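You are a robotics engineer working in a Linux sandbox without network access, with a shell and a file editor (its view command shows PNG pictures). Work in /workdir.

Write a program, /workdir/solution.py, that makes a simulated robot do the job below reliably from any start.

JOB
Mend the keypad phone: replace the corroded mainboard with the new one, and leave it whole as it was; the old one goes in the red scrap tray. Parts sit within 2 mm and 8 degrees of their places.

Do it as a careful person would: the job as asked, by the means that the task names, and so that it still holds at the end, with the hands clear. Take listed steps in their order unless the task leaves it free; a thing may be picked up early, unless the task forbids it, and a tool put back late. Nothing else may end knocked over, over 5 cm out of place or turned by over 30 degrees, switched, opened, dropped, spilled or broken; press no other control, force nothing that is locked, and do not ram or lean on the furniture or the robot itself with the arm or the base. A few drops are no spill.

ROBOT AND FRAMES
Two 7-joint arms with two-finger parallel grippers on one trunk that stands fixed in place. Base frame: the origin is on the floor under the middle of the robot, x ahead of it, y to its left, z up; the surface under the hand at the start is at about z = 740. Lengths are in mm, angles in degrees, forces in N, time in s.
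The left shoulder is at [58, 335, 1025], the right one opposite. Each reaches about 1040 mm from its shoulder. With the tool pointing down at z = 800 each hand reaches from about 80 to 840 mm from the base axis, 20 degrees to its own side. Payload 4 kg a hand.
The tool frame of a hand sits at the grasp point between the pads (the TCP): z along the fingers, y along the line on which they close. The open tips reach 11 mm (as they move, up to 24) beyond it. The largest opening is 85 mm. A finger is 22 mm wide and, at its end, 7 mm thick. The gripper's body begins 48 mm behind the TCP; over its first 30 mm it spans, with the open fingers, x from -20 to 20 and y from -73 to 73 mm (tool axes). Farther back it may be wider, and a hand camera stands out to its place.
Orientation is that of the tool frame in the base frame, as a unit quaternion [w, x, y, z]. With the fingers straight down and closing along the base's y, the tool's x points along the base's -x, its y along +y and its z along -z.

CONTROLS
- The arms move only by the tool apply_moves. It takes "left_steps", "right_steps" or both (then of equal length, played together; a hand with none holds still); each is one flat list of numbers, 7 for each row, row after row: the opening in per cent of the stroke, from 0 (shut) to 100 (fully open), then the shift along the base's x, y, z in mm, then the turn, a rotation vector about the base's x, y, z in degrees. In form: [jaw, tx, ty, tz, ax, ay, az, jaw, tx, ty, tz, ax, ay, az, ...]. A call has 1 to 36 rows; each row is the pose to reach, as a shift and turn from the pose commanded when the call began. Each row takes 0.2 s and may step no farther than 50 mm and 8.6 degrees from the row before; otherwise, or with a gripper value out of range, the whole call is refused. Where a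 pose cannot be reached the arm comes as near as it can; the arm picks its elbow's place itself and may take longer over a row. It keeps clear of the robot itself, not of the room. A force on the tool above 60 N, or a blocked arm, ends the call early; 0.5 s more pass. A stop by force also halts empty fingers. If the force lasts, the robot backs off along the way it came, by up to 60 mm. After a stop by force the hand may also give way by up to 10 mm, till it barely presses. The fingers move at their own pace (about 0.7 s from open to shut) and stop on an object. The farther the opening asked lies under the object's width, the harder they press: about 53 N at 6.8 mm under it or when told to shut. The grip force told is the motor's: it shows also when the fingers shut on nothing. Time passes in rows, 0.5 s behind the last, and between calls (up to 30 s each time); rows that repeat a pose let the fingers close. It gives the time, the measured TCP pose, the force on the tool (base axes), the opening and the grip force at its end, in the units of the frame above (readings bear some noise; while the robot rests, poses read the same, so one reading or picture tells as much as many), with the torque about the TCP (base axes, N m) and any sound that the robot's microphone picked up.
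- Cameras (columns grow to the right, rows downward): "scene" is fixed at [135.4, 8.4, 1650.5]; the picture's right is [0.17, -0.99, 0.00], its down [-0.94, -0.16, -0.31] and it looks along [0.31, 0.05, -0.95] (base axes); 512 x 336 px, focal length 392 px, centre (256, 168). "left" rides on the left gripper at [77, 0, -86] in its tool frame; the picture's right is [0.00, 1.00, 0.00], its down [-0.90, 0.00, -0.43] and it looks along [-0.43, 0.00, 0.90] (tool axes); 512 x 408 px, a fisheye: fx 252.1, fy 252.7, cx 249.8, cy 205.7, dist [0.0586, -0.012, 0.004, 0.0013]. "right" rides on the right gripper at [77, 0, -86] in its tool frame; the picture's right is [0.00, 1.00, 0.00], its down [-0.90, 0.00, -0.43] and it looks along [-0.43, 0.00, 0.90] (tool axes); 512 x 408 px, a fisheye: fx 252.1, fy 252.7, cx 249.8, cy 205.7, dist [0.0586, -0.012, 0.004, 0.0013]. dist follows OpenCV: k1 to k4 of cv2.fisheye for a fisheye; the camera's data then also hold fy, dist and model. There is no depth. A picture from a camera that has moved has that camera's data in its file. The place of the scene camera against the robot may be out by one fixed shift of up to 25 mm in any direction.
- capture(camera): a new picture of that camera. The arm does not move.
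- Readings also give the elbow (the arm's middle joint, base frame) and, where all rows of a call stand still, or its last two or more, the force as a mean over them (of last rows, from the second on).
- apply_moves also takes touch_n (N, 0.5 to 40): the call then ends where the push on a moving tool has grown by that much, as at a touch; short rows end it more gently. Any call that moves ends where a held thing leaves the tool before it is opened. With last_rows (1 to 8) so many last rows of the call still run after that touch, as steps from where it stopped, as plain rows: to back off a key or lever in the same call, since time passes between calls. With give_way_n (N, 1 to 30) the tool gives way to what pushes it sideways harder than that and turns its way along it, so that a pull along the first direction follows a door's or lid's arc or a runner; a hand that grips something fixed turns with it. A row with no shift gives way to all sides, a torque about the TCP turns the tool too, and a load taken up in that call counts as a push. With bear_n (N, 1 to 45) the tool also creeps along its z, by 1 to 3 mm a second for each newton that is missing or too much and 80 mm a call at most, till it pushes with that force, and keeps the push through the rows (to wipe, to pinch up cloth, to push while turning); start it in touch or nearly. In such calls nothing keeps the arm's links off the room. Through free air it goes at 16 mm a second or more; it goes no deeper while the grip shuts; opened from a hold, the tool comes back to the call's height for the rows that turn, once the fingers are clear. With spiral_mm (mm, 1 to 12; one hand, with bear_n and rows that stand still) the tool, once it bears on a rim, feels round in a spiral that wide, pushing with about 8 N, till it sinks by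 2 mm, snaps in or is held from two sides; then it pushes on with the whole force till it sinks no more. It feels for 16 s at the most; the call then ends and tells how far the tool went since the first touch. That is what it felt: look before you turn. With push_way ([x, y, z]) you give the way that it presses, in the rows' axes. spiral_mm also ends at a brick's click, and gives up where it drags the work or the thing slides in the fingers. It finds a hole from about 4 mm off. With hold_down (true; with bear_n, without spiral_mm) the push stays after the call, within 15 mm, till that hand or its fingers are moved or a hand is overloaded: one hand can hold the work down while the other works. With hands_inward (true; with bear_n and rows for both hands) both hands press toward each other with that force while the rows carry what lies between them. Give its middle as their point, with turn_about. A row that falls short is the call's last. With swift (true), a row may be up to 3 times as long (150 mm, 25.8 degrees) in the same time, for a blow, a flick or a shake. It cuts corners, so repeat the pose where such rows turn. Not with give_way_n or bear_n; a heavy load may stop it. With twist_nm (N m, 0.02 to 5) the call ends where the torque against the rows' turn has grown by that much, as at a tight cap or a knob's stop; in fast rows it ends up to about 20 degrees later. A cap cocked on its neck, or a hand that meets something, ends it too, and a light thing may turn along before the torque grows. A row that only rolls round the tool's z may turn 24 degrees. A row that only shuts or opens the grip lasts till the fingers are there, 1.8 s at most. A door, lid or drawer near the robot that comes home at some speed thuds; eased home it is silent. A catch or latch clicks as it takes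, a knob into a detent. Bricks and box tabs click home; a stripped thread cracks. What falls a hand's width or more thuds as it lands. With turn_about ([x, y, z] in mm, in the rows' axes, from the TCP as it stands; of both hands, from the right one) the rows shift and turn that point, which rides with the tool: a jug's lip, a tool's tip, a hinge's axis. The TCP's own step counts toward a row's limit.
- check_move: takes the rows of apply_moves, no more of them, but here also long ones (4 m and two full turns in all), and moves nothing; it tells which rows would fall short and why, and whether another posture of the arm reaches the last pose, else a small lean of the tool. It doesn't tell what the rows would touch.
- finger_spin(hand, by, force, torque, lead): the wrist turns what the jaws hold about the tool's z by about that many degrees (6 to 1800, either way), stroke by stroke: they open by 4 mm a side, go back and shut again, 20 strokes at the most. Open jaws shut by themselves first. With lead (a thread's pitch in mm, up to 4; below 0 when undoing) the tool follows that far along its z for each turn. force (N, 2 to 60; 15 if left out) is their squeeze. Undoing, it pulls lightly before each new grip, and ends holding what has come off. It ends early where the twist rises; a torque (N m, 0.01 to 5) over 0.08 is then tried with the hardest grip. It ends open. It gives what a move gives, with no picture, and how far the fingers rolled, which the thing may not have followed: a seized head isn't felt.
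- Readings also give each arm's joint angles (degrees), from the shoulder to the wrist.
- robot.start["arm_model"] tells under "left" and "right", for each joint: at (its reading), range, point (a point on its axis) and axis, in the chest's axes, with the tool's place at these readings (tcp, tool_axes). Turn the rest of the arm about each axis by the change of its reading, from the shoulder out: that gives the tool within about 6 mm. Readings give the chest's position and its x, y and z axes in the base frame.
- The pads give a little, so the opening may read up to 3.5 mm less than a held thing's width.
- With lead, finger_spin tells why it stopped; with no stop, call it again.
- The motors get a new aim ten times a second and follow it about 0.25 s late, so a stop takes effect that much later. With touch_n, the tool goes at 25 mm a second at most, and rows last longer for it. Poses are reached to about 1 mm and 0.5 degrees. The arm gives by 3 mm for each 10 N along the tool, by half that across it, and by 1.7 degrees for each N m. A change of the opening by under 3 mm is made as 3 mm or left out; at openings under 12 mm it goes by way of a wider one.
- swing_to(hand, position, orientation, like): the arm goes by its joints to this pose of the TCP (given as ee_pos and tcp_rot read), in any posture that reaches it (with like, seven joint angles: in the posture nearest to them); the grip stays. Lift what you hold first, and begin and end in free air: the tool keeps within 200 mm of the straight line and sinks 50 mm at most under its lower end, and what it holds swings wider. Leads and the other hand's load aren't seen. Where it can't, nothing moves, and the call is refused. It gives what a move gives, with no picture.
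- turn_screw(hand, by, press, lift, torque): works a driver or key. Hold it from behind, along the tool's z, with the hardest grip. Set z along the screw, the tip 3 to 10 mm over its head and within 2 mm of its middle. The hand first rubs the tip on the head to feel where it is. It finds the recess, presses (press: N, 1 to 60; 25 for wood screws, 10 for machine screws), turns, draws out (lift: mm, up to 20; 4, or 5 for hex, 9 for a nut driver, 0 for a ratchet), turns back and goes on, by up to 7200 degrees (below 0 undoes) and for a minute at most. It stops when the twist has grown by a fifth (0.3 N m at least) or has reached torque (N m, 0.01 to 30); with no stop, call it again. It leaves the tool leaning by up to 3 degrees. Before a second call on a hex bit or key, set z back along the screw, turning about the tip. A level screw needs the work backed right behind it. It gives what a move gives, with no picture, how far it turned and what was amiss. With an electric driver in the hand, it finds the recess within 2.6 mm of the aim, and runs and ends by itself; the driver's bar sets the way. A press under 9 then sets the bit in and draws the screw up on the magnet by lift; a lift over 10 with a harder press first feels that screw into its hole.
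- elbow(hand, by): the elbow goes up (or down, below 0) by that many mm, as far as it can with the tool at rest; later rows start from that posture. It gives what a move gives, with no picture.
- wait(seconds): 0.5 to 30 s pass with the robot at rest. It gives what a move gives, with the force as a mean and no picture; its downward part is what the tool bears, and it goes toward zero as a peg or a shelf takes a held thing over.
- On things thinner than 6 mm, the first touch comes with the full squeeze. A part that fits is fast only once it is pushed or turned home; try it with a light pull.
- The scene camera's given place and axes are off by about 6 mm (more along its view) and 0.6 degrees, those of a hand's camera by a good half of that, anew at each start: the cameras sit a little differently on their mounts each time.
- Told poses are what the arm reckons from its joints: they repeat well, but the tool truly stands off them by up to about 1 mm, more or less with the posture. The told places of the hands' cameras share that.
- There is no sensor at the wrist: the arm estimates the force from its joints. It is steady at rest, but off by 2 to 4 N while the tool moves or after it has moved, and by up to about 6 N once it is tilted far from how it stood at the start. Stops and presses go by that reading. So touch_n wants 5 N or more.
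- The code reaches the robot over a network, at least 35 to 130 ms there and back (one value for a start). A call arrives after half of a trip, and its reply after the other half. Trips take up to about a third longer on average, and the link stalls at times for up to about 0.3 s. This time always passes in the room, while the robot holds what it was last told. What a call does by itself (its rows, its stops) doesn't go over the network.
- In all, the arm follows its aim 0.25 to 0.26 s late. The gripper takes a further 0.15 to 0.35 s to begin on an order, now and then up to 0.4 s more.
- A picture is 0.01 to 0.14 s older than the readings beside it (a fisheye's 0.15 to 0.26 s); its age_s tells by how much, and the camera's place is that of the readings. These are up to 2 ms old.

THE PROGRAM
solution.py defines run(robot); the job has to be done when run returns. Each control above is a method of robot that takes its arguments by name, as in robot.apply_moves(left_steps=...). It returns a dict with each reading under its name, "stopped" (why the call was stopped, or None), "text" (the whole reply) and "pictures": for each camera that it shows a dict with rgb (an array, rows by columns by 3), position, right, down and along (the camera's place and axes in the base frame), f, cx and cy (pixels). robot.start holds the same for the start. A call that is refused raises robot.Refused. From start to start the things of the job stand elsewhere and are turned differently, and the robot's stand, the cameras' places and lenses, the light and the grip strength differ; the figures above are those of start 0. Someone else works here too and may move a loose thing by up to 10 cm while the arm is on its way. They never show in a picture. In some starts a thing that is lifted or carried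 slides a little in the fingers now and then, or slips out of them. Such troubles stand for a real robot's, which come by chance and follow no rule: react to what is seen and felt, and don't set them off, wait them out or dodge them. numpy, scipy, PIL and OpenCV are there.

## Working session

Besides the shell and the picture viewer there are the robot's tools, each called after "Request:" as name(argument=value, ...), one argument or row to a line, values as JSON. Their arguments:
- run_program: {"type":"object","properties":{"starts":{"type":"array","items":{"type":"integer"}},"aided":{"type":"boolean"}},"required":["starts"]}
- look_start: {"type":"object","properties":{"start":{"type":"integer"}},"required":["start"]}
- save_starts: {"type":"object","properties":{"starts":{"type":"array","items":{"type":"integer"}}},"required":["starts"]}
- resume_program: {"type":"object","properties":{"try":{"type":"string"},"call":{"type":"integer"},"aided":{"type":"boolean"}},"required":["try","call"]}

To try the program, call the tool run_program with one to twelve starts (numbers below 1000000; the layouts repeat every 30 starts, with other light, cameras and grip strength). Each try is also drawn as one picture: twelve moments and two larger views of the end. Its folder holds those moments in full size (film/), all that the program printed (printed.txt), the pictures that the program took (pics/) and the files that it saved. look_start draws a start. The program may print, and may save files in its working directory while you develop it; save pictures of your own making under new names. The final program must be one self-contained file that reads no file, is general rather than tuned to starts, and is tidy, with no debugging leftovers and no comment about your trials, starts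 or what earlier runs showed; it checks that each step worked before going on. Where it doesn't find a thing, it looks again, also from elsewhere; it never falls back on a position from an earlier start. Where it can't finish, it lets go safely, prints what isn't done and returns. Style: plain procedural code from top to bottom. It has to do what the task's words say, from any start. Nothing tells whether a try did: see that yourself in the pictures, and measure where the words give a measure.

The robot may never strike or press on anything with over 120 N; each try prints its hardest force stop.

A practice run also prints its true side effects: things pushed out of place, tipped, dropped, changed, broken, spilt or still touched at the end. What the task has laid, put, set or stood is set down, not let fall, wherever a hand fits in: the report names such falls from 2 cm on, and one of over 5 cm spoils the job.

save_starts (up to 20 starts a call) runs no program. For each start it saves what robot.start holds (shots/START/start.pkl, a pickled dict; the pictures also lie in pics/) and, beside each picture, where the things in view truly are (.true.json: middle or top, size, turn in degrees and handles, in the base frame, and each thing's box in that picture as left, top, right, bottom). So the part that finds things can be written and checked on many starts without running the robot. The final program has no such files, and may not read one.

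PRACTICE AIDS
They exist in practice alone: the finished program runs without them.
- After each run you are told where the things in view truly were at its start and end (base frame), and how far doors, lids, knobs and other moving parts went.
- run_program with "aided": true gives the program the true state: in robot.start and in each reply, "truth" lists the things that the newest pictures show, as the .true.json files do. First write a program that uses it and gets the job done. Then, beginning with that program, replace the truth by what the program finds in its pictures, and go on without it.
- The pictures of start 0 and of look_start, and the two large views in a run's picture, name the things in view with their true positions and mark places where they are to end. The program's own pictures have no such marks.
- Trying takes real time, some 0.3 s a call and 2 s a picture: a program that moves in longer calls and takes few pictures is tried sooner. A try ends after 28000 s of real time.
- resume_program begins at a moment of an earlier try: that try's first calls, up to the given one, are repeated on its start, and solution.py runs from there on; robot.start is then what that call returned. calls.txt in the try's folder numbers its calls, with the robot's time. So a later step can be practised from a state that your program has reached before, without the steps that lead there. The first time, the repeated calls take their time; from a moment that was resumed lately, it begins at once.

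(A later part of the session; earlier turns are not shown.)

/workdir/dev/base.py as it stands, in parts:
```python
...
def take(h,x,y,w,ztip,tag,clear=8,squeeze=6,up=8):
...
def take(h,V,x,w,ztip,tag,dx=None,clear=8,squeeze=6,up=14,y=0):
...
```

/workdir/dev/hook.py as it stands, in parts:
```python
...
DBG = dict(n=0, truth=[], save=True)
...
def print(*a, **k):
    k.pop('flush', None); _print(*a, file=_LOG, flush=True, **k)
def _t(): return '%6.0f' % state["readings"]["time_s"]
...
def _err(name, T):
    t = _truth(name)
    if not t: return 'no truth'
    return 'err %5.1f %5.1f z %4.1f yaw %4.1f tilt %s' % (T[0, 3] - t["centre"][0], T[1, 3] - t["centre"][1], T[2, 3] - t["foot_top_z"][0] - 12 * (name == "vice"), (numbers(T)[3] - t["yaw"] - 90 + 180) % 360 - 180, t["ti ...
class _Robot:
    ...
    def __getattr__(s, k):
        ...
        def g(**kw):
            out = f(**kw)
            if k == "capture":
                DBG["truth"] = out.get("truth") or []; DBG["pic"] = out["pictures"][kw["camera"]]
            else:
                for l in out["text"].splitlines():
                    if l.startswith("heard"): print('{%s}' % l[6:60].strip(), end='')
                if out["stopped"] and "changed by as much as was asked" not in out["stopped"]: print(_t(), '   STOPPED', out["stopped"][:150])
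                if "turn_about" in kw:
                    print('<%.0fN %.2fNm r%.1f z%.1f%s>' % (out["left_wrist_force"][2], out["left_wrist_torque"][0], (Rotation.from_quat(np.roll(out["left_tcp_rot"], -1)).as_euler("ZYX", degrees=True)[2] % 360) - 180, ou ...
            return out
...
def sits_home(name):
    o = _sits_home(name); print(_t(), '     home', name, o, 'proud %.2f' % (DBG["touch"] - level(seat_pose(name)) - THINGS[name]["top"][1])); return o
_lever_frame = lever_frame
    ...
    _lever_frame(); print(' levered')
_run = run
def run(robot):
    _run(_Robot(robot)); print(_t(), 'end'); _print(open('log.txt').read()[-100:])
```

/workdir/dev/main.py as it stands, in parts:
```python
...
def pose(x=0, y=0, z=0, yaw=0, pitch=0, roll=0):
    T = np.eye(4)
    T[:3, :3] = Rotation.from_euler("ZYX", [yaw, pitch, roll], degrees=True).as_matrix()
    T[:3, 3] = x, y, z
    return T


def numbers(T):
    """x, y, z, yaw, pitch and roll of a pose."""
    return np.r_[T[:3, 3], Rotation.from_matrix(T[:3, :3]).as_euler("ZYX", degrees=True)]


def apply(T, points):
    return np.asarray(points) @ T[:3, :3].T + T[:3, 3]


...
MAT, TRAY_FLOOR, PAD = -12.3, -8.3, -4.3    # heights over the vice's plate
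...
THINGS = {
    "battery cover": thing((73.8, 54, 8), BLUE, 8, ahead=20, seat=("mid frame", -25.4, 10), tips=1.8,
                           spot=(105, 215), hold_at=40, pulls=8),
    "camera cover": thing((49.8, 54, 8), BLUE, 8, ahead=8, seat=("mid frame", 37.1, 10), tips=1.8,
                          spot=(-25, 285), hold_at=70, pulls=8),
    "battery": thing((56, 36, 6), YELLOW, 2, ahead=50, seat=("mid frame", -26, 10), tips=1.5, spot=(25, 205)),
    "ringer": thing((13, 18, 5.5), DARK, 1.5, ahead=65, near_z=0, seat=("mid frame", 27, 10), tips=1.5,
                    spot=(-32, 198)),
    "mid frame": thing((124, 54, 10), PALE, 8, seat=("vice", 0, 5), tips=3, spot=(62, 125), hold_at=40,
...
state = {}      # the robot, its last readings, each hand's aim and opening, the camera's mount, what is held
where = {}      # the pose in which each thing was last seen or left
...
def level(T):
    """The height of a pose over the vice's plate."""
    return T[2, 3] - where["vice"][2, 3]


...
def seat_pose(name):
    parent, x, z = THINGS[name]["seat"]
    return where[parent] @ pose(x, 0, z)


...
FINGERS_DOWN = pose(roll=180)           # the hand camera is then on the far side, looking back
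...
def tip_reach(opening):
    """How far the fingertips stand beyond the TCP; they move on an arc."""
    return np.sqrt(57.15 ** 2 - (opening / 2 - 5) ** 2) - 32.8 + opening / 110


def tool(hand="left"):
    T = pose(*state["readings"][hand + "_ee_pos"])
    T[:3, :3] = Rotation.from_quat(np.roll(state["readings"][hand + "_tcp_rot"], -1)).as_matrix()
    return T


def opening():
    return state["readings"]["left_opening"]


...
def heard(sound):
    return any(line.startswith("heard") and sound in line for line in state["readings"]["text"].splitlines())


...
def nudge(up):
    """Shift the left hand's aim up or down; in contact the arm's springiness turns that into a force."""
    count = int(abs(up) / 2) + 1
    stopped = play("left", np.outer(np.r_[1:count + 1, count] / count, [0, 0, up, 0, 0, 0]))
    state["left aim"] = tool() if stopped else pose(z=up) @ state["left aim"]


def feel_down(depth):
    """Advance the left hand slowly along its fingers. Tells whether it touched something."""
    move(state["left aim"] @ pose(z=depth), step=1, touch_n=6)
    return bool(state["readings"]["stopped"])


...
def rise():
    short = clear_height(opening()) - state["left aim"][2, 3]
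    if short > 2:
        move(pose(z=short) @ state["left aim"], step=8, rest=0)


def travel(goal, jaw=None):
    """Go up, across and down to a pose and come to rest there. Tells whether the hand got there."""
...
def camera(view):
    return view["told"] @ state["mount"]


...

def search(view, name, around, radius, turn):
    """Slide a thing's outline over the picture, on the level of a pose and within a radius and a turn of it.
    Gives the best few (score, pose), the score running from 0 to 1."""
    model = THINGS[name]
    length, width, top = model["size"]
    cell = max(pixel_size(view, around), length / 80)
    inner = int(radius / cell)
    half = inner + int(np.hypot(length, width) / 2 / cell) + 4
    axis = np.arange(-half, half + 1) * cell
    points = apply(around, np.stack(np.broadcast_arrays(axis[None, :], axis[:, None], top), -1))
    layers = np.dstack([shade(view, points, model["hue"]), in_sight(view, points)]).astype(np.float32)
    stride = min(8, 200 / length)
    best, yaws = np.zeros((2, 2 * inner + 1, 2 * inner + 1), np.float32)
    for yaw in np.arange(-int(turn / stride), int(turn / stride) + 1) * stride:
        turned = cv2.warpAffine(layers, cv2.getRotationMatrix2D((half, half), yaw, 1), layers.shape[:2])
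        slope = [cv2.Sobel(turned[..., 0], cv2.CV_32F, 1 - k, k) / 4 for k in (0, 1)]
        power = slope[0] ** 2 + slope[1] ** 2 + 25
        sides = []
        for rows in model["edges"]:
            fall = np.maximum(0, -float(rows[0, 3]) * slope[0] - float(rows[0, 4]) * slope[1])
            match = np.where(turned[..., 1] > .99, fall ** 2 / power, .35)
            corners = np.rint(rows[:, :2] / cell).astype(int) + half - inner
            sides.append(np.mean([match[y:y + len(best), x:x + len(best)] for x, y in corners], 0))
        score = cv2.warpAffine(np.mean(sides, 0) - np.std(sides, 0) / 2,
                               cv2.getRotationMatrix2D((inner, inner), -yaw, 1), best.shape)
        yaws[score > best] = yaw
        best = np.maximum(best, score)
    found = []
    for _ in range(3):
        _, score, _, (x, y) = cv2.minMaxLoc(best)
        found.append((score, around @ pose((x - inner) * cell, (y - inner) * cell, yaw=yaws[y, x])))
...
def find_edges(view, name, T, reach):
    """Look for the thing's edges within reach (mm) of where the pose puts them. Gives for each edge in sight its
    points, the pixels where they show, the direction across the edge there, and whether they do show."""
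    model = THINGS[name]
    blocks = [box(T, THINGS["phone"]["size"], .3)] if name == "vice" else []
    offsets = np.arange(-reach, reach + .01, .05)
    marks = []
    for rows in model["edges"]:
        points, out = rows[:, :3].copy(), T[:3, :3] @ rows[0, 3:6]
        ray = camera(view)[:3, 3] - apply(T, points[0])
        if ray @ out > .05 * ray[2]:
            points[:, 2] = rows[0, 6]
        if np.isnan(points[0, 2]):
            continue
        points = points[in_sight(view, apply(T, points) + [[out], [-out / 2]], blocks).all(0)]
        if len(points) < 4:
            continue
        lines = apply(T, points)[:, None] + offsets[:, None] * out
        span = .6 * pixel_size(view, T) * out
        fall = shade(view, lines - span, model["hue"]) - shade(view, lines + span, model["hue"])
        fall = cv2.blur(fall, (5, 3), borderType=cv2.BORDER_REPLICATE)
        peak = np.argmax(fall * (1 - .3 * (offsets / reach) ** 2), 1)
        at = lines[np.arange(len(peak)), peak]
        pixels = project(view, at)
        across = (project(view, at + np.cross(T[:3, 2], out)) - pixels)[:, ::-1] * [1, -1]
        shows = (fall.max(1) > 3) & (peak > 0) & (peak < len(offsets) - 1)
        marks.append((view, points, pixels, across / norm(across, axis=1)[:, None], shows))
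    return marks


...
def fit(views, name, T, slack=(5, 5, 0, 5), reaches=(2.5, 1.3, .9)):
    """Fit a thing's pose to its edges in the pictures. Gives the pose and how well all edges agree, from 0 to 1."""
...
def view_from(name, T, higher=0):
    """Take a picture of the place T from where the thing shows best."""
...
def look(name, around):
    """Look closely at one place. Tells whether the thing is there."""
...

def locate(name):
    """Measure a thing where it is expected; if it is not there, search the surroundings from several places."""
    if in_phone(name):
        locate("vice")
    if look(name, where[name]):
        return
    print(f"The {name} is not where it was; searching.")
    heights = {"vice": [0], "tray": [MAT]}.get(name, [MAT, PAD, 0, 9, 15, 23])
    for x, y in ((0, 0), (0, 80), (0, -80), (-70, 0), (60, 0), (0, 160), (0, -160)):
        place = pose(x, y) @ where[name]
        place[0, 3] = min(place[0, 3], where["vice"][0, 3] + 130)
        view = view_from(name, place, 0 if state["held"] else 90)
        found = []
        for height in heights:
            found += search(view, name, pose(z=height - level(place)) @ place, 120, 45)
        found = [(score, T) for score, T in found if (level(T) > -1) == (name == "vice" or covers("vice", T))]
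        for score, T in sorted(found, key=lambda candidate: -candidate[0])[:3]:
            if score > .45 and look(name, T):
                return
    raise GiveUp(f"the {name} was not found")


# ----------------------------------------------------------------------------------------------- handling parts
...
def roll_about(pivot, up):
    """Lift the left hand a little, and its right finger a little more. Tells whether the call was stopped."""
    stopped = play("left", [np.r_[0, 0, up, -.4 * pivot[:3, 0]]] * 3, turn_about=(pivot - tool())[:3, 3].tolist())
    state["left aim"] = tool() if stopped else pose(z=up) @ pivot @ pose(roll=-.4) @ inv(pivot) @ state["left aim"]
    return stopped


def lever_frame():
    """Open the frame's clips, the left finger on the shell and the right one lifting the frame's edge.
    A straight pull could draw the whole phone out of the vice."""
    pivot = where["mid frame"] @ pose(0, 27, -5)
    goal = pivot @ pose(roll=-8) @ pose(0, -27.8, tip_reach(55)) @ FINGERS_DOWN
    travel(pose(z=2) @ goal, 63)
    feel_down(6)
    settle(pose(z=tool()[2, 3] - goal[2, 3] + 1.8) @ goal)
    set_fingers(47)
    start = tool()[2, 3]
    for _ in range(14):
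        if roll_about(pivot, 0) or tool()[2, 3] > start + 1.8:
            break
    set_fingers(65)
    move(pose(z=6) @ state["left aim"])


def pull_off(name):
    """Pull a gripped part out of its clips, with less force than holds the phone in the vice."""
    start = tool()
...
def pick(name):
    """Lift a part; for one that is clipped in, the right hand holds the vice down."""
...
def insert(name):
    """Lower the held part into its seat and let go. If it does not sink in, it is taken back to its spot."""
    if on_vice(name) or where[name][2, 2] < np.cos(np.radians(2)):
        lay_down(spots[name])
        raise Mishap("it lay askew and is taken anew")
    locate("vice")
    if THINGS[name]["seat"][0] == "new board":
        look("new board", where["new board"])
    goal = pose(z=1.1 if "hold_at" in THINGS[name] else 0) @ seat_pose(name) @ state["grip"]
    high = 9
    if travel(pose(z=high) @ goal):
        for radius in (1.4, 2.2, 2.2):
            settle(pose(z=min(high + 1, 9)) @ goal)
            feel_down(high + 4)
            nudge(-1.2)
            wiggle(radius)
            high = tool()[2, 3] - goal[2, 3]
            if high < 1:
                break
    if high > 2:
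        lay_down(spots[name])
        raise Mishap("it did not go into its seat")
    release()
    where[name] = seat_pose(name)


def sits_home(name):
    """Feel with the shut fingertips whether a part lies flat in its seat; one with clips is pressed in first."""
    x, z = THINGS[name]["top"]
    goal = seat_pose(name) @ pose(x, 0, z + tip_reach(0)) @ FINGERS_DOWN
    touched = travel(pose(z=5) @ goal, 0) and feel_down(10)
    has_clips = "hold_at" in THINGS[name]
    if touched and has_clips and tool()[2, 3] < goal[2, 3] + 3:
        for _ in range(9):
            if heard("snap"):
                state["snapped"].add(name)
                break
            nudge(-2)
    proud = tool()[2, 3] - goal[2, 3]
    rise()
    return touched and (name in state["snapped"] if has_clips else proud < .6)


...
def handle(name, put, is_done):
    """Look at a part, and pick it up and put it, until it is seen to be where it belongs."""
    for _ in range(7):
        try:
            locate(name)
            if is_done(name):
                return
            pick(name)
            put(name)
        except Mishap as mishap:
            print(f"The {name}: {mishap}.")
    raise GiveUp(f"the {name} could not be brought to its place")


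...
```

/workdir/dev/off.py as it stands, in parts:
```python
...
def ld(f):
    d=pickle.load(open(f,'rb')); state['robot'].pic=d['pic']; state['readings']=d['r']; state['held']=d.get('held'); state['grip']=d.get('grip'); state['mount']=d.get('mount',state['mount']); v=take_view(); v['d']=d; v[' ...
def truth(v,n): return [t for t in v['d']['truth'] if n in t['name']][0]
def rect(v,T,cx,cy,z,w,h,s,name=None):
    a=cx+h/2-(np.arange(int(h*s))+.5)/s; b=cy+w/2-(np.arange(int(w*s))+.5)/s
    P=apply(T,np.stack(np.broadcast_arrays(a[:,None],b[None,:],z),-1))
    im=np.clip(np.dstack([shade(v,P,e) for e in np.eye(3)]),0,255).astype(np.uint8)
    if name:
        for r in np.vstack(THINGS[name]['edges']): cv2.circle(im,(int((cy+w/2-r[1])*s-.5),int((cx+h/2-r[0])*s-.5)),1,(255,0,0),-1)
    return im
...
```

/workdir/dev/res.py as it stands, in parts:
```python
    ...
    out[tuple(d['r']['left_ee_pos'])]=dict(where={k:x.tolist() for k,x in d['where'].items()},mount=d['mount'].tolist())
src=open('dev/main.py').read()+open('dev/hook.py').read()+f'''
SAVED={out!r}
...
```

```bash
cd /workdir; grep -a -B3 -A12 "levered" runs/037_start26/log.txt | cut -c1-900 | head -40; for s in 0 1 2; do grep -a "levered" runs/037_start$s/log.txt | cut -c1-900;  grep -a "picked mid" runs/037_start$s/log.txt | head -1| cut -c1-600; done; cat dev/x4.py; cat dev/x5.py
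```

```text
   176 v021 look ringer        ok s 0.59 q 1.00 d [ 0.1 -0.2 -0.3] lvl -12.3 err  -0.1  -0.7 z  0.1 yaw -0.6 tilt 0
   178 v022 look vice          ok s 0.62 q 1.00 d [0.7 0.8 0. ] lvl 0.0 err  -0.1  -0.7 z  0.4 yaw -0.6 tilt 0
   179 v023 look mid frame     ok s 0.99 q 0.90 d [-0.3 -0.2 -0. ] lvl 5.0 err  -0.4  -1.0 z  0.4 yaw -0.6 tilt 0
<2N 0.41Nm r-8.0 z24.1>{pop}<0N 0.55Nm r-8.1 z24.2><0N 1.16Nm r-8.3 z24.2><0N 0.93Nm r-8.4 z24.2><0N 1.10Nm r-8.5 z24.3><0N 1.23Nm r-8.9 z24.3>{pop}<2N 0.40Nm r-10.7 z26.1>{snap} levered
<-0N 0.36Nm r-0.3 z29.1><-1N 0.35Nm r-0.6 z29.4><-3N 0.40Nm r-0.6 z30.2><-0N 0.30Nm r-1.7 z32.6>   230      picked mid frame touch nan grip [ 0.2  0.  24. ] tips 3.6 op 54.4 g 36.7 q 1.00
   238      release mid frame lvl -7.7
   242 v025 look mid frame     ok s 1.00 q 1.00 d [ 1.  -0.3  0.3] lvl -7.7 err  -0.5  -0.8 z -0.3 yaw -0.1 tilt 0
   244 v026 look vice          ok s 0.62 q 1.00 d [0.9 1.8 0.6] lvl 0.0 err  -0.2  -0.9 z  0.4 yaw  0.1 tilt 0
   246 v027 look shield lid    NO s 0.01 q 0.00 d [ 3.5  2.3 -0. ] lvl 9.0 no truth
The shield lid is not where it was; searching.
   250 v029 look shield lid    NO s 0.60 q 0.50 d [-0.6  1.8 -1. ] lvl -4.3 no truth
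   256 v030 look shield lid    NO s 0.35 q 0.45 d [ 0.6  3.6 -3.1] lvl -12.3 no truth
   257 v031 look shield lid    NO s 0.35 q 0.48 d [ 14.5 -11.2  -1.1] lvl -4.3 no truth
   261 v033 look shield lid    NO s 0.43 q 0.40 d [ 0.4  2.1 -0.7] lvl -4.3 no truth
   263 v034 look shield lid    NO s 0.62 q 0.32 d [-3.9  0.9 -1.2] lvl -12.3 no truth
   264 v035 look shield lid    NO s 0.37 q 0.28 d [-7.4 11.6 -1.5] lvl -4.3 no truth
<3N 0.46Nm r-7.8 z24.5><2N 0.68Nm r-7.9 z24.5><2N 0.72Nm r-7.9 z24.5>{pop}<3N 0.99Nm r-8.3 z24.7><1N 0.79Nm r-8.4 z25.0><1N 1.08Nm r-8.6 z25.0><0N 1.05Nm r-9.3 z25.7><1N 0.89Nm r-9.5 z25.8><0N 1.20Nm r-9.9 z25.9><1N 1.27Nm r-10.2 z26.0><0N 1.32Nm r-10.3 z26.1><2N 1.21Nm r-11.0 z26.5> levered
<-0N 0.31Nm r-0.1 z29.0><-2N 0.39Nm r-0.1 z29.6><-2N 0.15Nm r-0.9 z31.1>   225      picked mid frame touch nan grip [-0.   0.  23.6] tips 3.1 op 53.9 g 51.9 q 1.00
<1N 0.11Nm r-8.1 z25.4><1N 0.18Nm r-8.1 z25.4><2N 0.54Nm r-8.3 z25.4>{pop}<2N 0.44Nm r-8.9 z25.6><1N 0.52Nm r-8.9 z25.7><3N 0.47Nm r-9.6 z26.4><3N 0.46Nm r-9.6 z26.4><2N 0.57Nm r-10.0 z26.5><2N 0.71Nm r-10.6 z26.6><2N 0.74Nm r-10.7 z26.7><4N 0.47Nm r-11.8 z27.3> levered
<-1N -0.09Nm r-0.1 z28.6><-1N 0.06Nm r-0.6 z29.2><-2N 0.06Nm r-0.8 z30.5>   225      picked mid frame touch nan grip [ 0.5  0.  23.3] tips 2.9 op 54.0 g 39.8 q 1.00
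<3N -0.07Nm r-7.9 z24.5><-1N 0.14Nm r-8.0 z24.5>{pop}<-1N 0.42Nm r-8.3 z24.7><-1N 0.59Nm r-8.4 z24.7><-0N 0.69Nm r-8.6 z24.8><-1N 0.78Nm r-8.8 z24.9><-0N 0.81Nm r-8.9 z24.9><1N 0.50Nm r-10.0 z25.6><-1N 0.58Nm r-10.2 z25.7><-1N 0.84Nm r-10.4 z25.8><1N 0.79Nm r-10.7 z25.9><2N 0.93Nm r-11.6 z26.2><0N 0.45Nm r-12.9 z26.4> levered
<-0N 0.05Nm r0.1 z28.5><-1N -0.09Nm r-0.5 z29.8><-1N 0.12Nm r-0.8 z31.1>   234      picked mid frame touch nan grip [-0.1  0.  23.3] tips 2.8 op 53.9 g 46.5 q 1.00
def run(robot):
    robot=restore(robot)
    state['snapped']={'mid frame'}
    def who():
        p=robot.capture(camera='right')['truth']; print('  ',{t['name']:(t['foot_top_z'],t['tilt']) for t in p if t['name'] in('front shell','mid frame','phone vice')})
    try: pick('mid frame')
    except Mishap as m: print(m)
    who()
    _print(open('log.txt').read())
def run(robot):
    robot=restore(robot,"away")
    R=lambda:state['readings']
    for name,hs in (('shield lid',(.4,1.2,1.8,2.4,3.0)),('small camera',(.4,1.2,1.8,2.4,3.0)),('old board',(.1,.5,.9)),('new board',(-2,-1,0,.6))):
        T=where[name]; w=THINGS[name]['size'][1]; o=w+5
        g=T@pose(z=tip_reach(w)+(4 if name!='new board' else 0))@FINGERS_DOWN
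        travel(g,o); feel_down(12); floor=tip_height()+(2.4 if name=='new board' else 0); _print(name,'floor',floor-where['vice'][2,3])
        for h in hs:
            g[2,3]=floor+h+tip_reach(w); settle(g); set_fingers(w-4)
            _print('   tips %.1f -> %.2f'%(h,tip_height()-floor),opening(),R()['left_grip_force'],R()['left_wrist_force']); set_fingers(o)
    rise()
```

```bash
cd /workdir; grep -a -A22 "slipped" runs/037_start0/log.txt | cut -c1-200 | head -24; echo; grep -a -n "ringer" runs/037_start2/log.txt | cut -c1-200; grep -ah "levered" runs/03[0-6]*/log.txt | cut -c1-260
```

```text
The small camera: it slipped out of the fingers.
   292 v033 look small camera  NO s 0.04 q 0.00 d [ 2.4  5.3 -0. ] lvl -12.3 err  29.2   4.5 z -0.8 yaw -28.0 tilt 0
The small camera is not where it was; searching.
   296 v035 look small camera  ok s 0.90 q 1.00 d [-0.6  0.1 12.2] lvl -4.3 err   0.6  -0.9 z  7.2 yaw  0.2 tilt 0
The small camera: the fingers did not get hold of it.
   314 v036 look small camera  ok s 0.91 q 1.00 d [ 0.2 -0.1 -0.1] lvl -4.3 err   0.9  -0.9 z  7.2 yaw  0.1 tilt 0
The small camera: the fingers did not get hold of it.
   332 v037 look small camera  ok s 0.91 q 1.00 d [-0.1  0.1  0.1] lvl -4.3 err   0.7  -0.8 z  7.2 yaw  0.2 tilt 0
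The small camera: the fingers did not get hold of it.
   350 v038 look small camera  ok s 0.92 q 1.00 d [-0.1 -0.   0.1] lvl -4.3 err   0.7  -0.9 z  7.2 yaw  0.3 tilt 0
The small camera: the fingers did not get hold of it.
   368 v039 look small camera  ok s 0.89 q 1.00 d [-0.  -0.2 -0.5] lvl -4.3 err   0.8  -1.1 z  7.2 yaw -0.2 tilt 0
The small camera: the fingers did not get hold of it.
   386 v040 look small camera  ok s 0.90 q 1.00 d [-0.2  0.1  0.7] lvl -4.3 err   0.6  -1.0 z  7.2 yaw  0.5 tilt 0
The small camera: the fingers did not get hold of it.
Stopped: the small camera could not be brought to its place. Not done: take out the small camera, put the old board in the scrap tray, fit the new board, fit the small camera, fit the shield lid, fit 
   403 end

18:   149 v019 look ringer        ok s 0.75 q 1.00 d [-0.1 -0.3  0.4] lvl 15.0 err   0.2  -0.6 z -0.1 yaw  0.2 tilt 0
19:   162      picked ringer touch -0.3 grip [ 0.6  0.  26. ] tips 1.7 op 18.0 g 18.7 q 1.00
20:   171      release ringer lvl -12.5
21:   176 v021 look ringer        ok s 0.54 q 1.00 d [ 0.8 -0.4  0.3] lvl -12.3 err   0.8  -0.7 z -0.4 yaw  0.5 tilt 0
82:   556 v061 look ringer        ok s 0.56 q 0.49 d [6.1 0.1 0.3] lvl -12.3 err   6.9  -0.5 z -0.4 yaw  0.9 tilt 0
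83:   570      picked ringer touch 0.2 grip [ 0.6  0.  25.8] tips 1.5 op 18.0 g 18.1 q 0.49
85:   587      wiggle ringer [ 0.4 -0.7  1.3] -> [0.3 0.2 1.3] F [-1.0, 1.5, 1.3]
86:   596      wiggle ringer [0.4 0.9 1.3] -> [-0.8  0.4  1.4] F [-1.1, 0.2, 2.4]
87:   606      wiggle ringer [-0.2 -0.2  1.2] -> [-0.9  0.3  1.3] F [1.8, 1.8, 3.7]
88:   606      release ringer lvl 16.3
90:   612 v064 look ringer        ok s 0.96 q 1.00 d [-6.2 -0.5 -2. ] lvl 15.0 err   0.2  -1.5 z -0.1 yaw -1.4 tilt 14
91:   623      picked ringer touch -0.0 grip [ 0.   0.  25.7] tips 1.4 op 18.0 g 18.2 q 1.00
92:   632      release ringer lvl -11.8
93:The ringer: it lay askew and is taken anew.
94:   637 v066 look ringer        ok s 0.57 q 0.61 d [ 3.4 -0.1  0.9] lvl -12.3 err   4.4  -0.2 z -0.4 yaw  1.1 tilt 0
95:   652      picked ringer touch 0.1 grip [-0.6  0.  25.1] tips 0.7 op 18.0 g 18.4 q 0.61
97:   671      wiggle ringer [-0.2 -0.1  1.3] -> [-0.1  0.1  1.3] F [0.7, 0.8, 2.1]
98:   681      wiggle ringer [0.1 0.2 1.2] -> [0.  0.2 1.2] F [1.5, 1.8, 2.9]
99:   692      wiggle ringer [ 0.6 -0.1  1.3] -> [0.2 0.2 1.3] F [1.2, 1.7, 3.3]
100:   692      release ringer lvl 16.3
102:   697 v069 look ringer        ok s 0.96 q 1.00 d [-3.3 -0.1  0.1] lvl 15.0 err   0.1  -1.1 z -0.1 yaw -0.3 tilt 10
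103:   711      picked ringer touch -0.2 grip [ 0.3  0.  26.2] tips 1.9 op 18.0 g 18.9 q 1.00
104:   720      release ringer lvl -11.8
105:The ringer: it lay askew and is taken anew.
106:   725 v071 look ringer        ok s 0.58 q 0.77 d [ 5.6 -0.3 -0.2] lvl -12.3 err   6.7  -0.1 z -0.4 yaw  0.0 tilt 0
107:   740      picked ringer touch 0.1 grip [-0.3  0.  25.6] tips 1.2 op 18.0 g 18.8 q 0.77
109:   756      wiggle ringer [0.2 0.1 1.3] -> [-0.2  0.4  1.3] F [0.7, 0.5, 2.4]
110:   765      wiggle ringer [0.1 0.2 1.3] -> [-0.2  0.5  1.2] F [1.9, 1.0, 2.1]
111:   777      wiggle ringer [0.2 0.3 1.1] -> [-0.3  0.4  1.1] F [0.0, 0.0, 3.6]
112:   777      release ringer lvl 16.1
114:   783 v074 look ringer        ok s 0.94 q 1.00 d [-6.6  0.3  0.6] lvl 15.0 err  -0.1  -0.8 z -1.1 yaw  0.2 tilt 5
115:   797      picked ringer touch -0.2 grip [ 0.3  0.  25.8] tips 1.5 op 18.0 g 17.2 q 1.00
116:   806      release ringer lvl -12.5
117:The ringer: it lay askew and is taken anew.
118:   811 v076 look ringer        ok s 0.55 q 1.00 d [ 0.  -0.2  0. ] lvl -12.3 err   0.0  -0.6 z -0.4 yaw  0.0 tilt 0
119:   825      picked ringer touch 0.3 grip [-0.8  0.  26.1] tips 1.7 op 18.0 g 18.5 q 1.00
121:   842      wiggle ringer [ 0.1 -0.4 -0.3] -> [ 0.2 -0.5 -0.4] F [1.6, 2.3, 2.8]
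122:   842      release ringer lvl 14.6
123:Stopped: the ringer could not be brought to its place. Not done: fit the ringer, fit the battery, fit the camera cover, fit the battery cover.
<5N 0.52Nm r-7.8 z25.3><4N 0.93Nm r-7.9 z25.3><6N 0.78Nm r-7.9 z25.3>{pop}<5N 0.74Nm r-8.3 z25.5><3N 1.42Nm r-8.5 z25.4><4N 0.83Nm r-9.1 z25.9><4N 1.05Nm r-9.3 z25.9><3N 1.30Nm r-9.6 z26.3><4N 0.76Nm r-9.9 z26.5><1N 1.37Nm r-10.3 z26.6><0N 1.34Nm r-10.6 z26.7>
<0N 0.06Nm r-8.1 z25.1><0N 0.21Nm r-8.1 z25.1>{pop}<1N 0.30Nm r-8.4 z25.0><1N 0.71Nm r-8.5 z25.0><1N 1.04Nm r-8.7 z25.1><2N 0.33Nm r-8.9 z25.1><-3N 1.14Nm r-9.3 z25.3><0N 1.12Nm r-9.8 z26.0><0N 1.06Nm r-9.8 z26.0><0N 1.18Nm r-10.2 z26.1><1N 1.13Nm r-10.3 z26.2
```

```bash
cd /workdir; cat > /tmp/a.py <<'E'
import sys; sys.path.insert(0,'dev')
from off import *
ims=[]
for f in ['037_start2/v021','037_start2/v061','037_start2/v066','037_start2/v071','037_start2/v076','037_start2/v019','037_start26/v021','037_start0/v021']:
    v=ld('runs/'+f+'.pkl'); t=truth(v,'ringer')
    T=pose(t['centre'][0],t['centre'][1],t['foot_top_z'][0],t['yaw']+90)
    im=rect(v,T,0,0,5.5,34,40,7)
    im=np.clip(im.astype(float)*2,0,255).astype(np.uint8)
    ims.append(im); print(f,t['centre'],t['yaw'])
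im=np.vstack([np.hstack(ims[:4]),np.hstack(ims[4:])])
cv2.imwrite('/tmp/r.png',im[...,::-1])
E
python /tmp/a.py
```

```text
037_start2/v021 [398.0, 362.0, 749.0] -90.0
037_start2/v061 [398.0, 362.0, 749.0] -90.0
037_start2/v066 [397.0, 362.0, 749.0] -90.0
037_start2/v071 [397.0, 362.0, 749.0] -90.0
037_start2/v076 [398.0, 362.0, 749.0] -90.0
037_start2/v019 [458.0, 167.0, 776.0] -89.0
037_start26/v021 [449.0, 363.0, 749.0] -90.0
037_start0/v021 [397.0, 312.0, 749.0] -90.0
```

View /tmp/r.png

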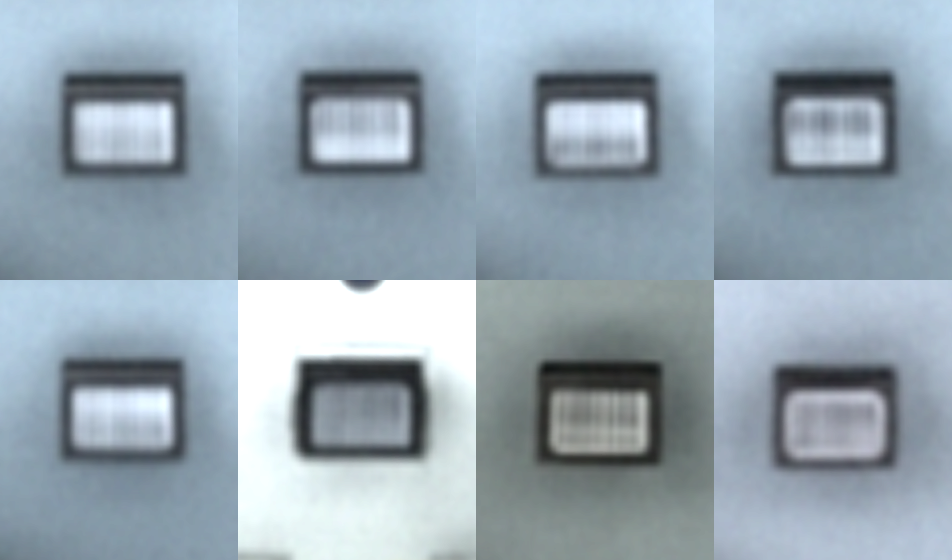

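```bash
cd /workdir; cp dev/main.py dev/main_v2.py; python - <<'E'
s=open('dev/main.py').read()
def rep(a,b):
    global s
    assert s.count(a)==1,(s.count(a),a)
    s=s.replace(a,b)
rep('''def search(view, name, around, radius, turn):''','''def edge_height(rows, eye):
    """The height at which an edge shows to a camera at a place given in the thing's own frame."""
    ray = eye - rows[0, :3]
    return rows[0, 6] if ray @ rows[0, 3:6] > .05 * ray[2] else rows[0, 2]


def search(view, name, around, radius, turn):''')
rep("half = inner + int(np.hypot(length, width) / 2 / cell) + 4","half = inner + int((np.hypot(length, width) / 2 + top) / cell) + 4")
rep('''        sides = []
        for rows in model["edges"]:
''','''        eye = apply(inv(around @ pose(yaw=yaw)), camera(view)[:3, 3])
        sides = []
        for rows in model["edges"]:
''')
rep('''            corners = np.rint(rows[:, :2] / cell).astype(int) + half - inner
''','''            below = np.nan_to_num(top - edge_height(rows, eye))
            parallax = below * np.clip((eye[:2] - rows[:, :2]) / eye[2], -1, 1)
            corners = np.rint((rows[:, :2] + parallax) / cell).astype(int) + half - inner
''')
rep('''        ray = camera(view)[:3, 3] - apply(T, points[0])
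        if ray @ out > .05 * ray[2]:
            points[:, 2] = rows[0, 6]
''','''        points[:, 2] = edge_height(rows, apply(inv(T), camera(view)[:3, 3]))
''')
open('dev/main.py','w').write(s)
E
cat > dev/reg.py <<'E'
import sys,re; sys.path.insert(0,'dev')
from off import *
from multiprocessing import Pool
TN = {"battery cover": "battery cover", "camera cover": "camera cover", "mid frame": "mid frame", "shield lid": "shield",
      "small camera": "small cam", "old board": "corroded", "new board": "new main", "tray": "scrap tray", "vice": "phone vice", "ringer": "ringer"}
def tr(v,name):
    for t in v['d']['truth']:
        if 'centre' in t and ((name == "battery" and "batt" in t["name"] and "cover" not in t["name"]) or TN.get(name, "?") in t["name"]): return t
jobs=[]
for r in sorted(glob.glob('runs/03[0-9]_start*')+glob.glob('runs/0[4-9]*_start*')):
    try: L=open(r+'/log.txt',errors='ignore').read()
    except: continue
    for m in re.finditer(r'(v\d\d\d) look (.{13}) (ok|NO).*lvl ([-\d.]+)',L):
        if len(sys.argv)<2 or m[2].strip() in sys.argv[1:]: jobs.append((r,m[1],m[2].strip(),float(m[4])))
def one(j):
    r,f,name,lvl=j
    v=ld(f'{r}/{f}.pkl'); t=tr(v,name)
    if not t or t['tilt']>2: return
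    where.clear(); where.update(v['d']['where'])
    W=where[name]; Tt=pose(t['centre'][0],t['centre'][1],t['foot_top_z'][0]+12*(name=='vice'),t['yaw']+90)
    if norm((W-Tt)[:3,3])>9 or abs((W-Tt)[2,3])>2: return
    rng=np.random.default_rng(hash(f)%1000)
    around=W@pose(*rng.uniform(-2,2,2),0,rng.uniform(-4,4))
    main.view_from=lambda *a:v
    S={}
    def se(*a): o=search(*a); S['s']=o[0][0]; S['s2']=o[1][0]; return o
    def fi(*a): o=fit(*a); S['q']=o[1]; S['T']=o[0]; return o
    main.search,main.fit=se,fi
    ok=look(name,around)
    e=numbers(inv(Tt)@S['T'])
    return (name,'mat' if lvl<0 else 'in',r[5:],f,ok,S['s'],S['q'],e[0],e[1],e[3])
if __name__=='__main__':
    R=[x for x in Pool(8).map(one,jobs) if x]
    for k in sorted({x[:2] for x in R}):
        A=np.array([x[4:] for x in R if x[:2]==k],float)
        print('%-14s %-3s n %3d ok %3d s %.2f/%.2f q %.2f/%.2f ex %.1f..%.1f ey %.1f..%.1f yaw %.1f'%(*k,len(A),A[:,0].sum(),A[:,1].min(),np.median(A[:,1]),A[:,2].min(),np.median(A[:,2]),A[:,3].min(),A[:,3].max(),A[:,4].min(),A[:,4].max(),abs(A[:,5]).max()))
    for x in R:
        if not x[4] or x[6]<.7 or abs(x[7])>1.6 or abs(x[8])>1.9: print(x[:5],np.array(x[5:]))
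E
nproc; time OMP_NUM_THREADS=1 python dev/reg.py
```

```text
2
battery        in  n  14 ok  14 s 0.98/0.98 q 1.00/1.00 ex -0.6..0.7 ey -1.2..-0.1 yaw 0.8
battery        mat n  14 ok  14 s 0.97/0.98 q 1.00/1.00 ex -0.7..1.2 ey -1.2..0.1 yaw 0.7
battery cover  in  n  34 ok  34 s 0.87/0.94 q 1.00/1.00 ex -1.4..0.3 ey -1.1..0.1 yaw 0.6
battery cover  mat n  14 ok  14 s 0.98/0.99 q 1.00/1.00 ex -1.5..1.1 ey -1.7..-0.1 yaw 0.8
camera cover   in  n  16 ok  16 s 0.95/0.97 q 1.00/1.00 ex -0.9..0.8 ey -1.1..0.0 yaw 0.6
camera cover   mat n  13 ok  13 s 0.97/0.98 q 1.00/1.00 ex -0.9..1.4 ey -1.6..0.2 yaw 0.8
mid frame      in  n  20 ok  20 s 0.91/0.96 q 0.81/0.91 ex -1.3..0.6 ey -1.1..-0.2 yaw 0.8
mid frame      mat n  37 ok  37 s 0.95/0.99 q 1.00/1.00 ex -1.0..1.3 ey -1.2..0.0 yaw 0.6
new board      in  n  10 ok  10 s 0.64/0.90 q 0.97/1.00 ex -0.5..0.9 ey -1.3..-0.1 yaw 0.6
new board      mat n   4 ok   4 s 0.85/0.86 q 0.86/0.86 ex -0.3..0.1 ey -1.0..-0.0 yaw 0.2
old board      in  n   6 ok   6 s 0.84/0.88 q 0.93/1.00 ex -0.8..1.2 ey -1.2..-0.3 yaw 0.6
old board      mat n   4 ok   4 s 0.95/0.96 q 1.00/1.00 ex -0.6..0.4 ey -0.7..-0.0 yaw 0.3
ringer         in  n  14 ok  14 s 0.89/0.95 q 1.00/1.00 ex -0.9..1.3 ey -1.0..-0.2 yaw 1.9
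ringer         mat n  18 ok  18 s 0.86/0.93 q 1.00/1.00 ex -1.1..1.1 ey -1.2..-0.0 yaw 0.8
shield lid     in  n  16 ok  16 s 0.77/0.87 q 0.49/0.89 ex -1.3..0.7 ey -1.4..1.1 yaw 1.1
shield lid     mat n  13 ok  13 s 0.84/0.97 q 1.00/1.00 ex -0.5..1.0 ey -1.5..-0.1 yaw 0.6
small camera   in  n  12 ok  12 s 0.87/0.92 q 1.00/1.00 ex -1.2..0.8 ey -1.4..0.3 yaw 1.2
small camera   mat n  13 ok  13 s 0.79/0.91 q 1.00/1.00 ex -0.3..0.4 ey -1.3..-0.1 yaw 1.4
tray           mat n  17 ok  17 s 0.64/0.67 q 1.00/1.00 ex -2.0..0.4 ey -1.3..-0.1 yaw 0.4
vice           in  n 176 ok 176 s 0.50/0.65 q 1.00/1.00 ex -1.4..1.1 ey -1.8..0.4 yaw 0.8
('tray', 'mat', '030_start26', 'v053', True) [ 0.64  1.   -1.81 -0.22  0.3 ]
('tray', 'mat', '030_start26', 'v059', True) [ 0.67  1.   -1.64 -0.3   0.4 ]
('tray', 'mat', '030_start26', 'v062', True) [ 0.64  1.   -1.75 -0.74  0.24]
('tray', 'mat', '030_start26', 'v064', True) [ 0.67  1.   -2.02 -0.59  0.3 ]
('shield lid', 'in', '030_start9', 'v051', True) [ 0.92  0.49 -0.76 -1.36 -0.62]
real	0m31.960s
user	0m58.727s
sys	0m0.794s
```

```bash
cd /workdir; python - <<'E'
s=open('dev/main.py').read()
def rep(a,b):
    global s
    assert s.count(a)==1,(s.count(a),a)
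    s=s.replace(a,b)
rep('''                    spot=(-32, 198)),''','''                    spot=(-32, 198), least=.62),''')
rep('''def locate(name):
''','''def triangulate(name):
    """Tell from two views how high a strayed part lies, and whether it leans on something."""
    T = where[name]
    views = [view_from(name, pose(0, side) @ T) for side in (0, 50)]
    ray = apply(T, (0, 0, THINGS[name]["size"][2])) - camera(views[0])[:3, 3]
    T, quality = max((fit(views, name, pose(*ray * (height - level(T)) / ray[2]) @ T, (5, 5, 2, 5))
                      for height in np.arange(MAT - 6, 24, 3)), key=lambda result: result[1])
    leaning, leaning_quality = fit(views, name, T, (5, 5, 3, 5, 10, 10))
    if leaning_quality > quality + .2:
        where[name] = leaning
    elif quality > .4:
        where[name] = pose(z=MAT - level(T)) @ T if abs(level(T) - MAT) < 2.5 else T


def locate(name):
''')
rep('''            if score > .45 and look(name, T):
                return
''','''            if score > .45 and look(name, T):
                if "seat" in THINGS[name]:
                    triangulate(name)
                return
''')
rep('''    start = tool()[2, 3]
    for _ in range(14):
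        if roll_about(pivot, 0) or tool()[2, 3] > start + 1.8:
            break
''','''    start = tool()[2, 3]
    for _ in range(6):
        if roll_about(pivot, 0) or heard("pop"):
            break
    # Squeezed hard, the loose frame would jam on the shell and take it along.
    set_fingers(opening() - 2)
    for _ in range(10):
        if roll_about(pivot, 0) or tool()[2, 3] > start + 1.8:
            break
''')
rep('''    if high > 2:
        lay_down''','''    if abs(high) > 2:
        lay_down''')
a=s.index('def sits_home'); b=s.index('# ---',a)
s=s[:a]+'''def feel_top(name):
    """How far a part in its seat stands proud, felt with the shut fingertips; they stay on it."""
    x, z = THINGS[name]["top"]
    goal = seat_pose(name) @ pose(x, 0, z + tip_reach(0)) @ FINGERS_DOWN
    touched = travel(pose(z=5) @ goal, 0) and feel_down(10)
    return tool()[2, 3] - goal[2, 3] if touched else np.inf


def press_home(name):
    """Press on a part until its clips take. Tells whether they are heard or felt to have done so."""
    idle = state["readings"]["left_wrist_force"][2] - 4
    for _ in range(11):
        nudge(-2)
        if heard("snap"):
            return True
        if state["readings"]["left_wrist_force"][2] - idle > 47:
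            break
    return feel_top(name) < .5


def sits_home(name):
    """Feel whether a part lies flat in its seat; one with clips is pressed in."""
    proud = feel_top(name)
    home = proud < .6
    if "hold_at" in THINGS[name]:
        home = proud < 3 and press_home(name)
        if home:
            state["snapped"].add(name)
    rise()
    return home


'''+s[b:]
rep('''    for _ in range(7):
        try:
            locate(name)
            if is_done(name):
                return
            pick(name)
            put(name)
''','''    for tries_left in range(12, -1, -1):
        try:
            locate(name)
            if is_done(name):
                return
            if tries_left:
                pick(name)
                put(name)
''')
open('dev/main.py','w').write(s)
h=open('dev/hook.py').read()
h=h.replace('''_run = run
''','''_tri = triangulate
def triangulate(name):
    _tri(name); print(_t(), '     triangulated lvl %.1f' % level(where[name]), numbers(where[name])[3:], _err(name, where[name]))
_set_fingers = set_fingers
def set_fingers(w):
    _set_fingers(w)
    if 46.9 < w < 56 and not state["held"] and abs(tool()[2, 1]) > .1: print('(op %.1f g %.0f)' % (opening(), state["readings"]["left_grip_force"]), end='')
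_feel_top = feel_top
def feel_top(name):
    DBG["proud"] = _feel_top(name); return DBG["proud"]
_run = run
''').replace('''(DBG["touch"] - level(seat_pose(name)) - THINGS[name]["top"][1])''','DBG["proud"]')
h=h.replace("""'<%.0fN %.2fNm r%.1f z%.1f%s>' % (out["left_wrist_force"][2], out["left_wrist_torque"][0], (Rotation.from_quat(np.roll(out["left_tcp_rot"], -1)).as_euler("ZYX", degrees=True)[2] % 360) - 180, out["left_ee_pos"][2] - where["vice"][2, 3], '')""","""'<%.0fN %.1f z%.1f>' % (out["left_wrist_force"][2], out["left_wrist_torque"][0], out["left_ee_pos"][2] - where["vice"][2, 3])""")
open('dev/hook.py','w').write(h)
E
grep -a "home" runs/037_start1/log.txt | cut -c1-250; cat dev/main.py dev/hook.py > solution.py; python -c "import solution"; rm -f log.txt
```

```text
   379      home new board True proud 0.11
   428      home small camera True proud -0.09
   486      home shield lid True proud 0.01
[16.0 7N] [15.8 11N] [15.7 16N] [15.6 21N] [15.5 23N] [15.3 28N] [15.2 33N] {snap}[14.3 35N snap]    562      home mid frame True proud 1.21
   608      home ringer True proud 0.01
   652      home battery True proud 0.01
[24.6 8N] [24.4 13N] {snap}[23.2 16N snap]    703      home camera cover True proud 1.81
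[24.4 8N] [24.2 13N] [24.1 18N] {snap}[22.9 19N snap]    766      home battery cover True proud 1.61
```

```bash
cd /workdir; python - <<'E'
s=open('dev/main.py').read()
a='''    for _ in range(11):
        nudge(-2)
        if heard("snap"):
            return True
        if state["readings"]["left_wrist_force"][2] - idle > 47:
            break
    return feel_top(name) < .5
'''
b='''    for _ in range(11):
        if heard("snap") or state["readings"]["left_wrist_force"][2] - idle > 47:
            break
        nudge(-2)
    return heard("snap") or feel_top(name) < .5
'''
assert a in s
open('dev/main.py','w').write(s.replace(a,b))
E
cat dev/main.py dev/hook.py > solution.py
```

```text
(no output)
```

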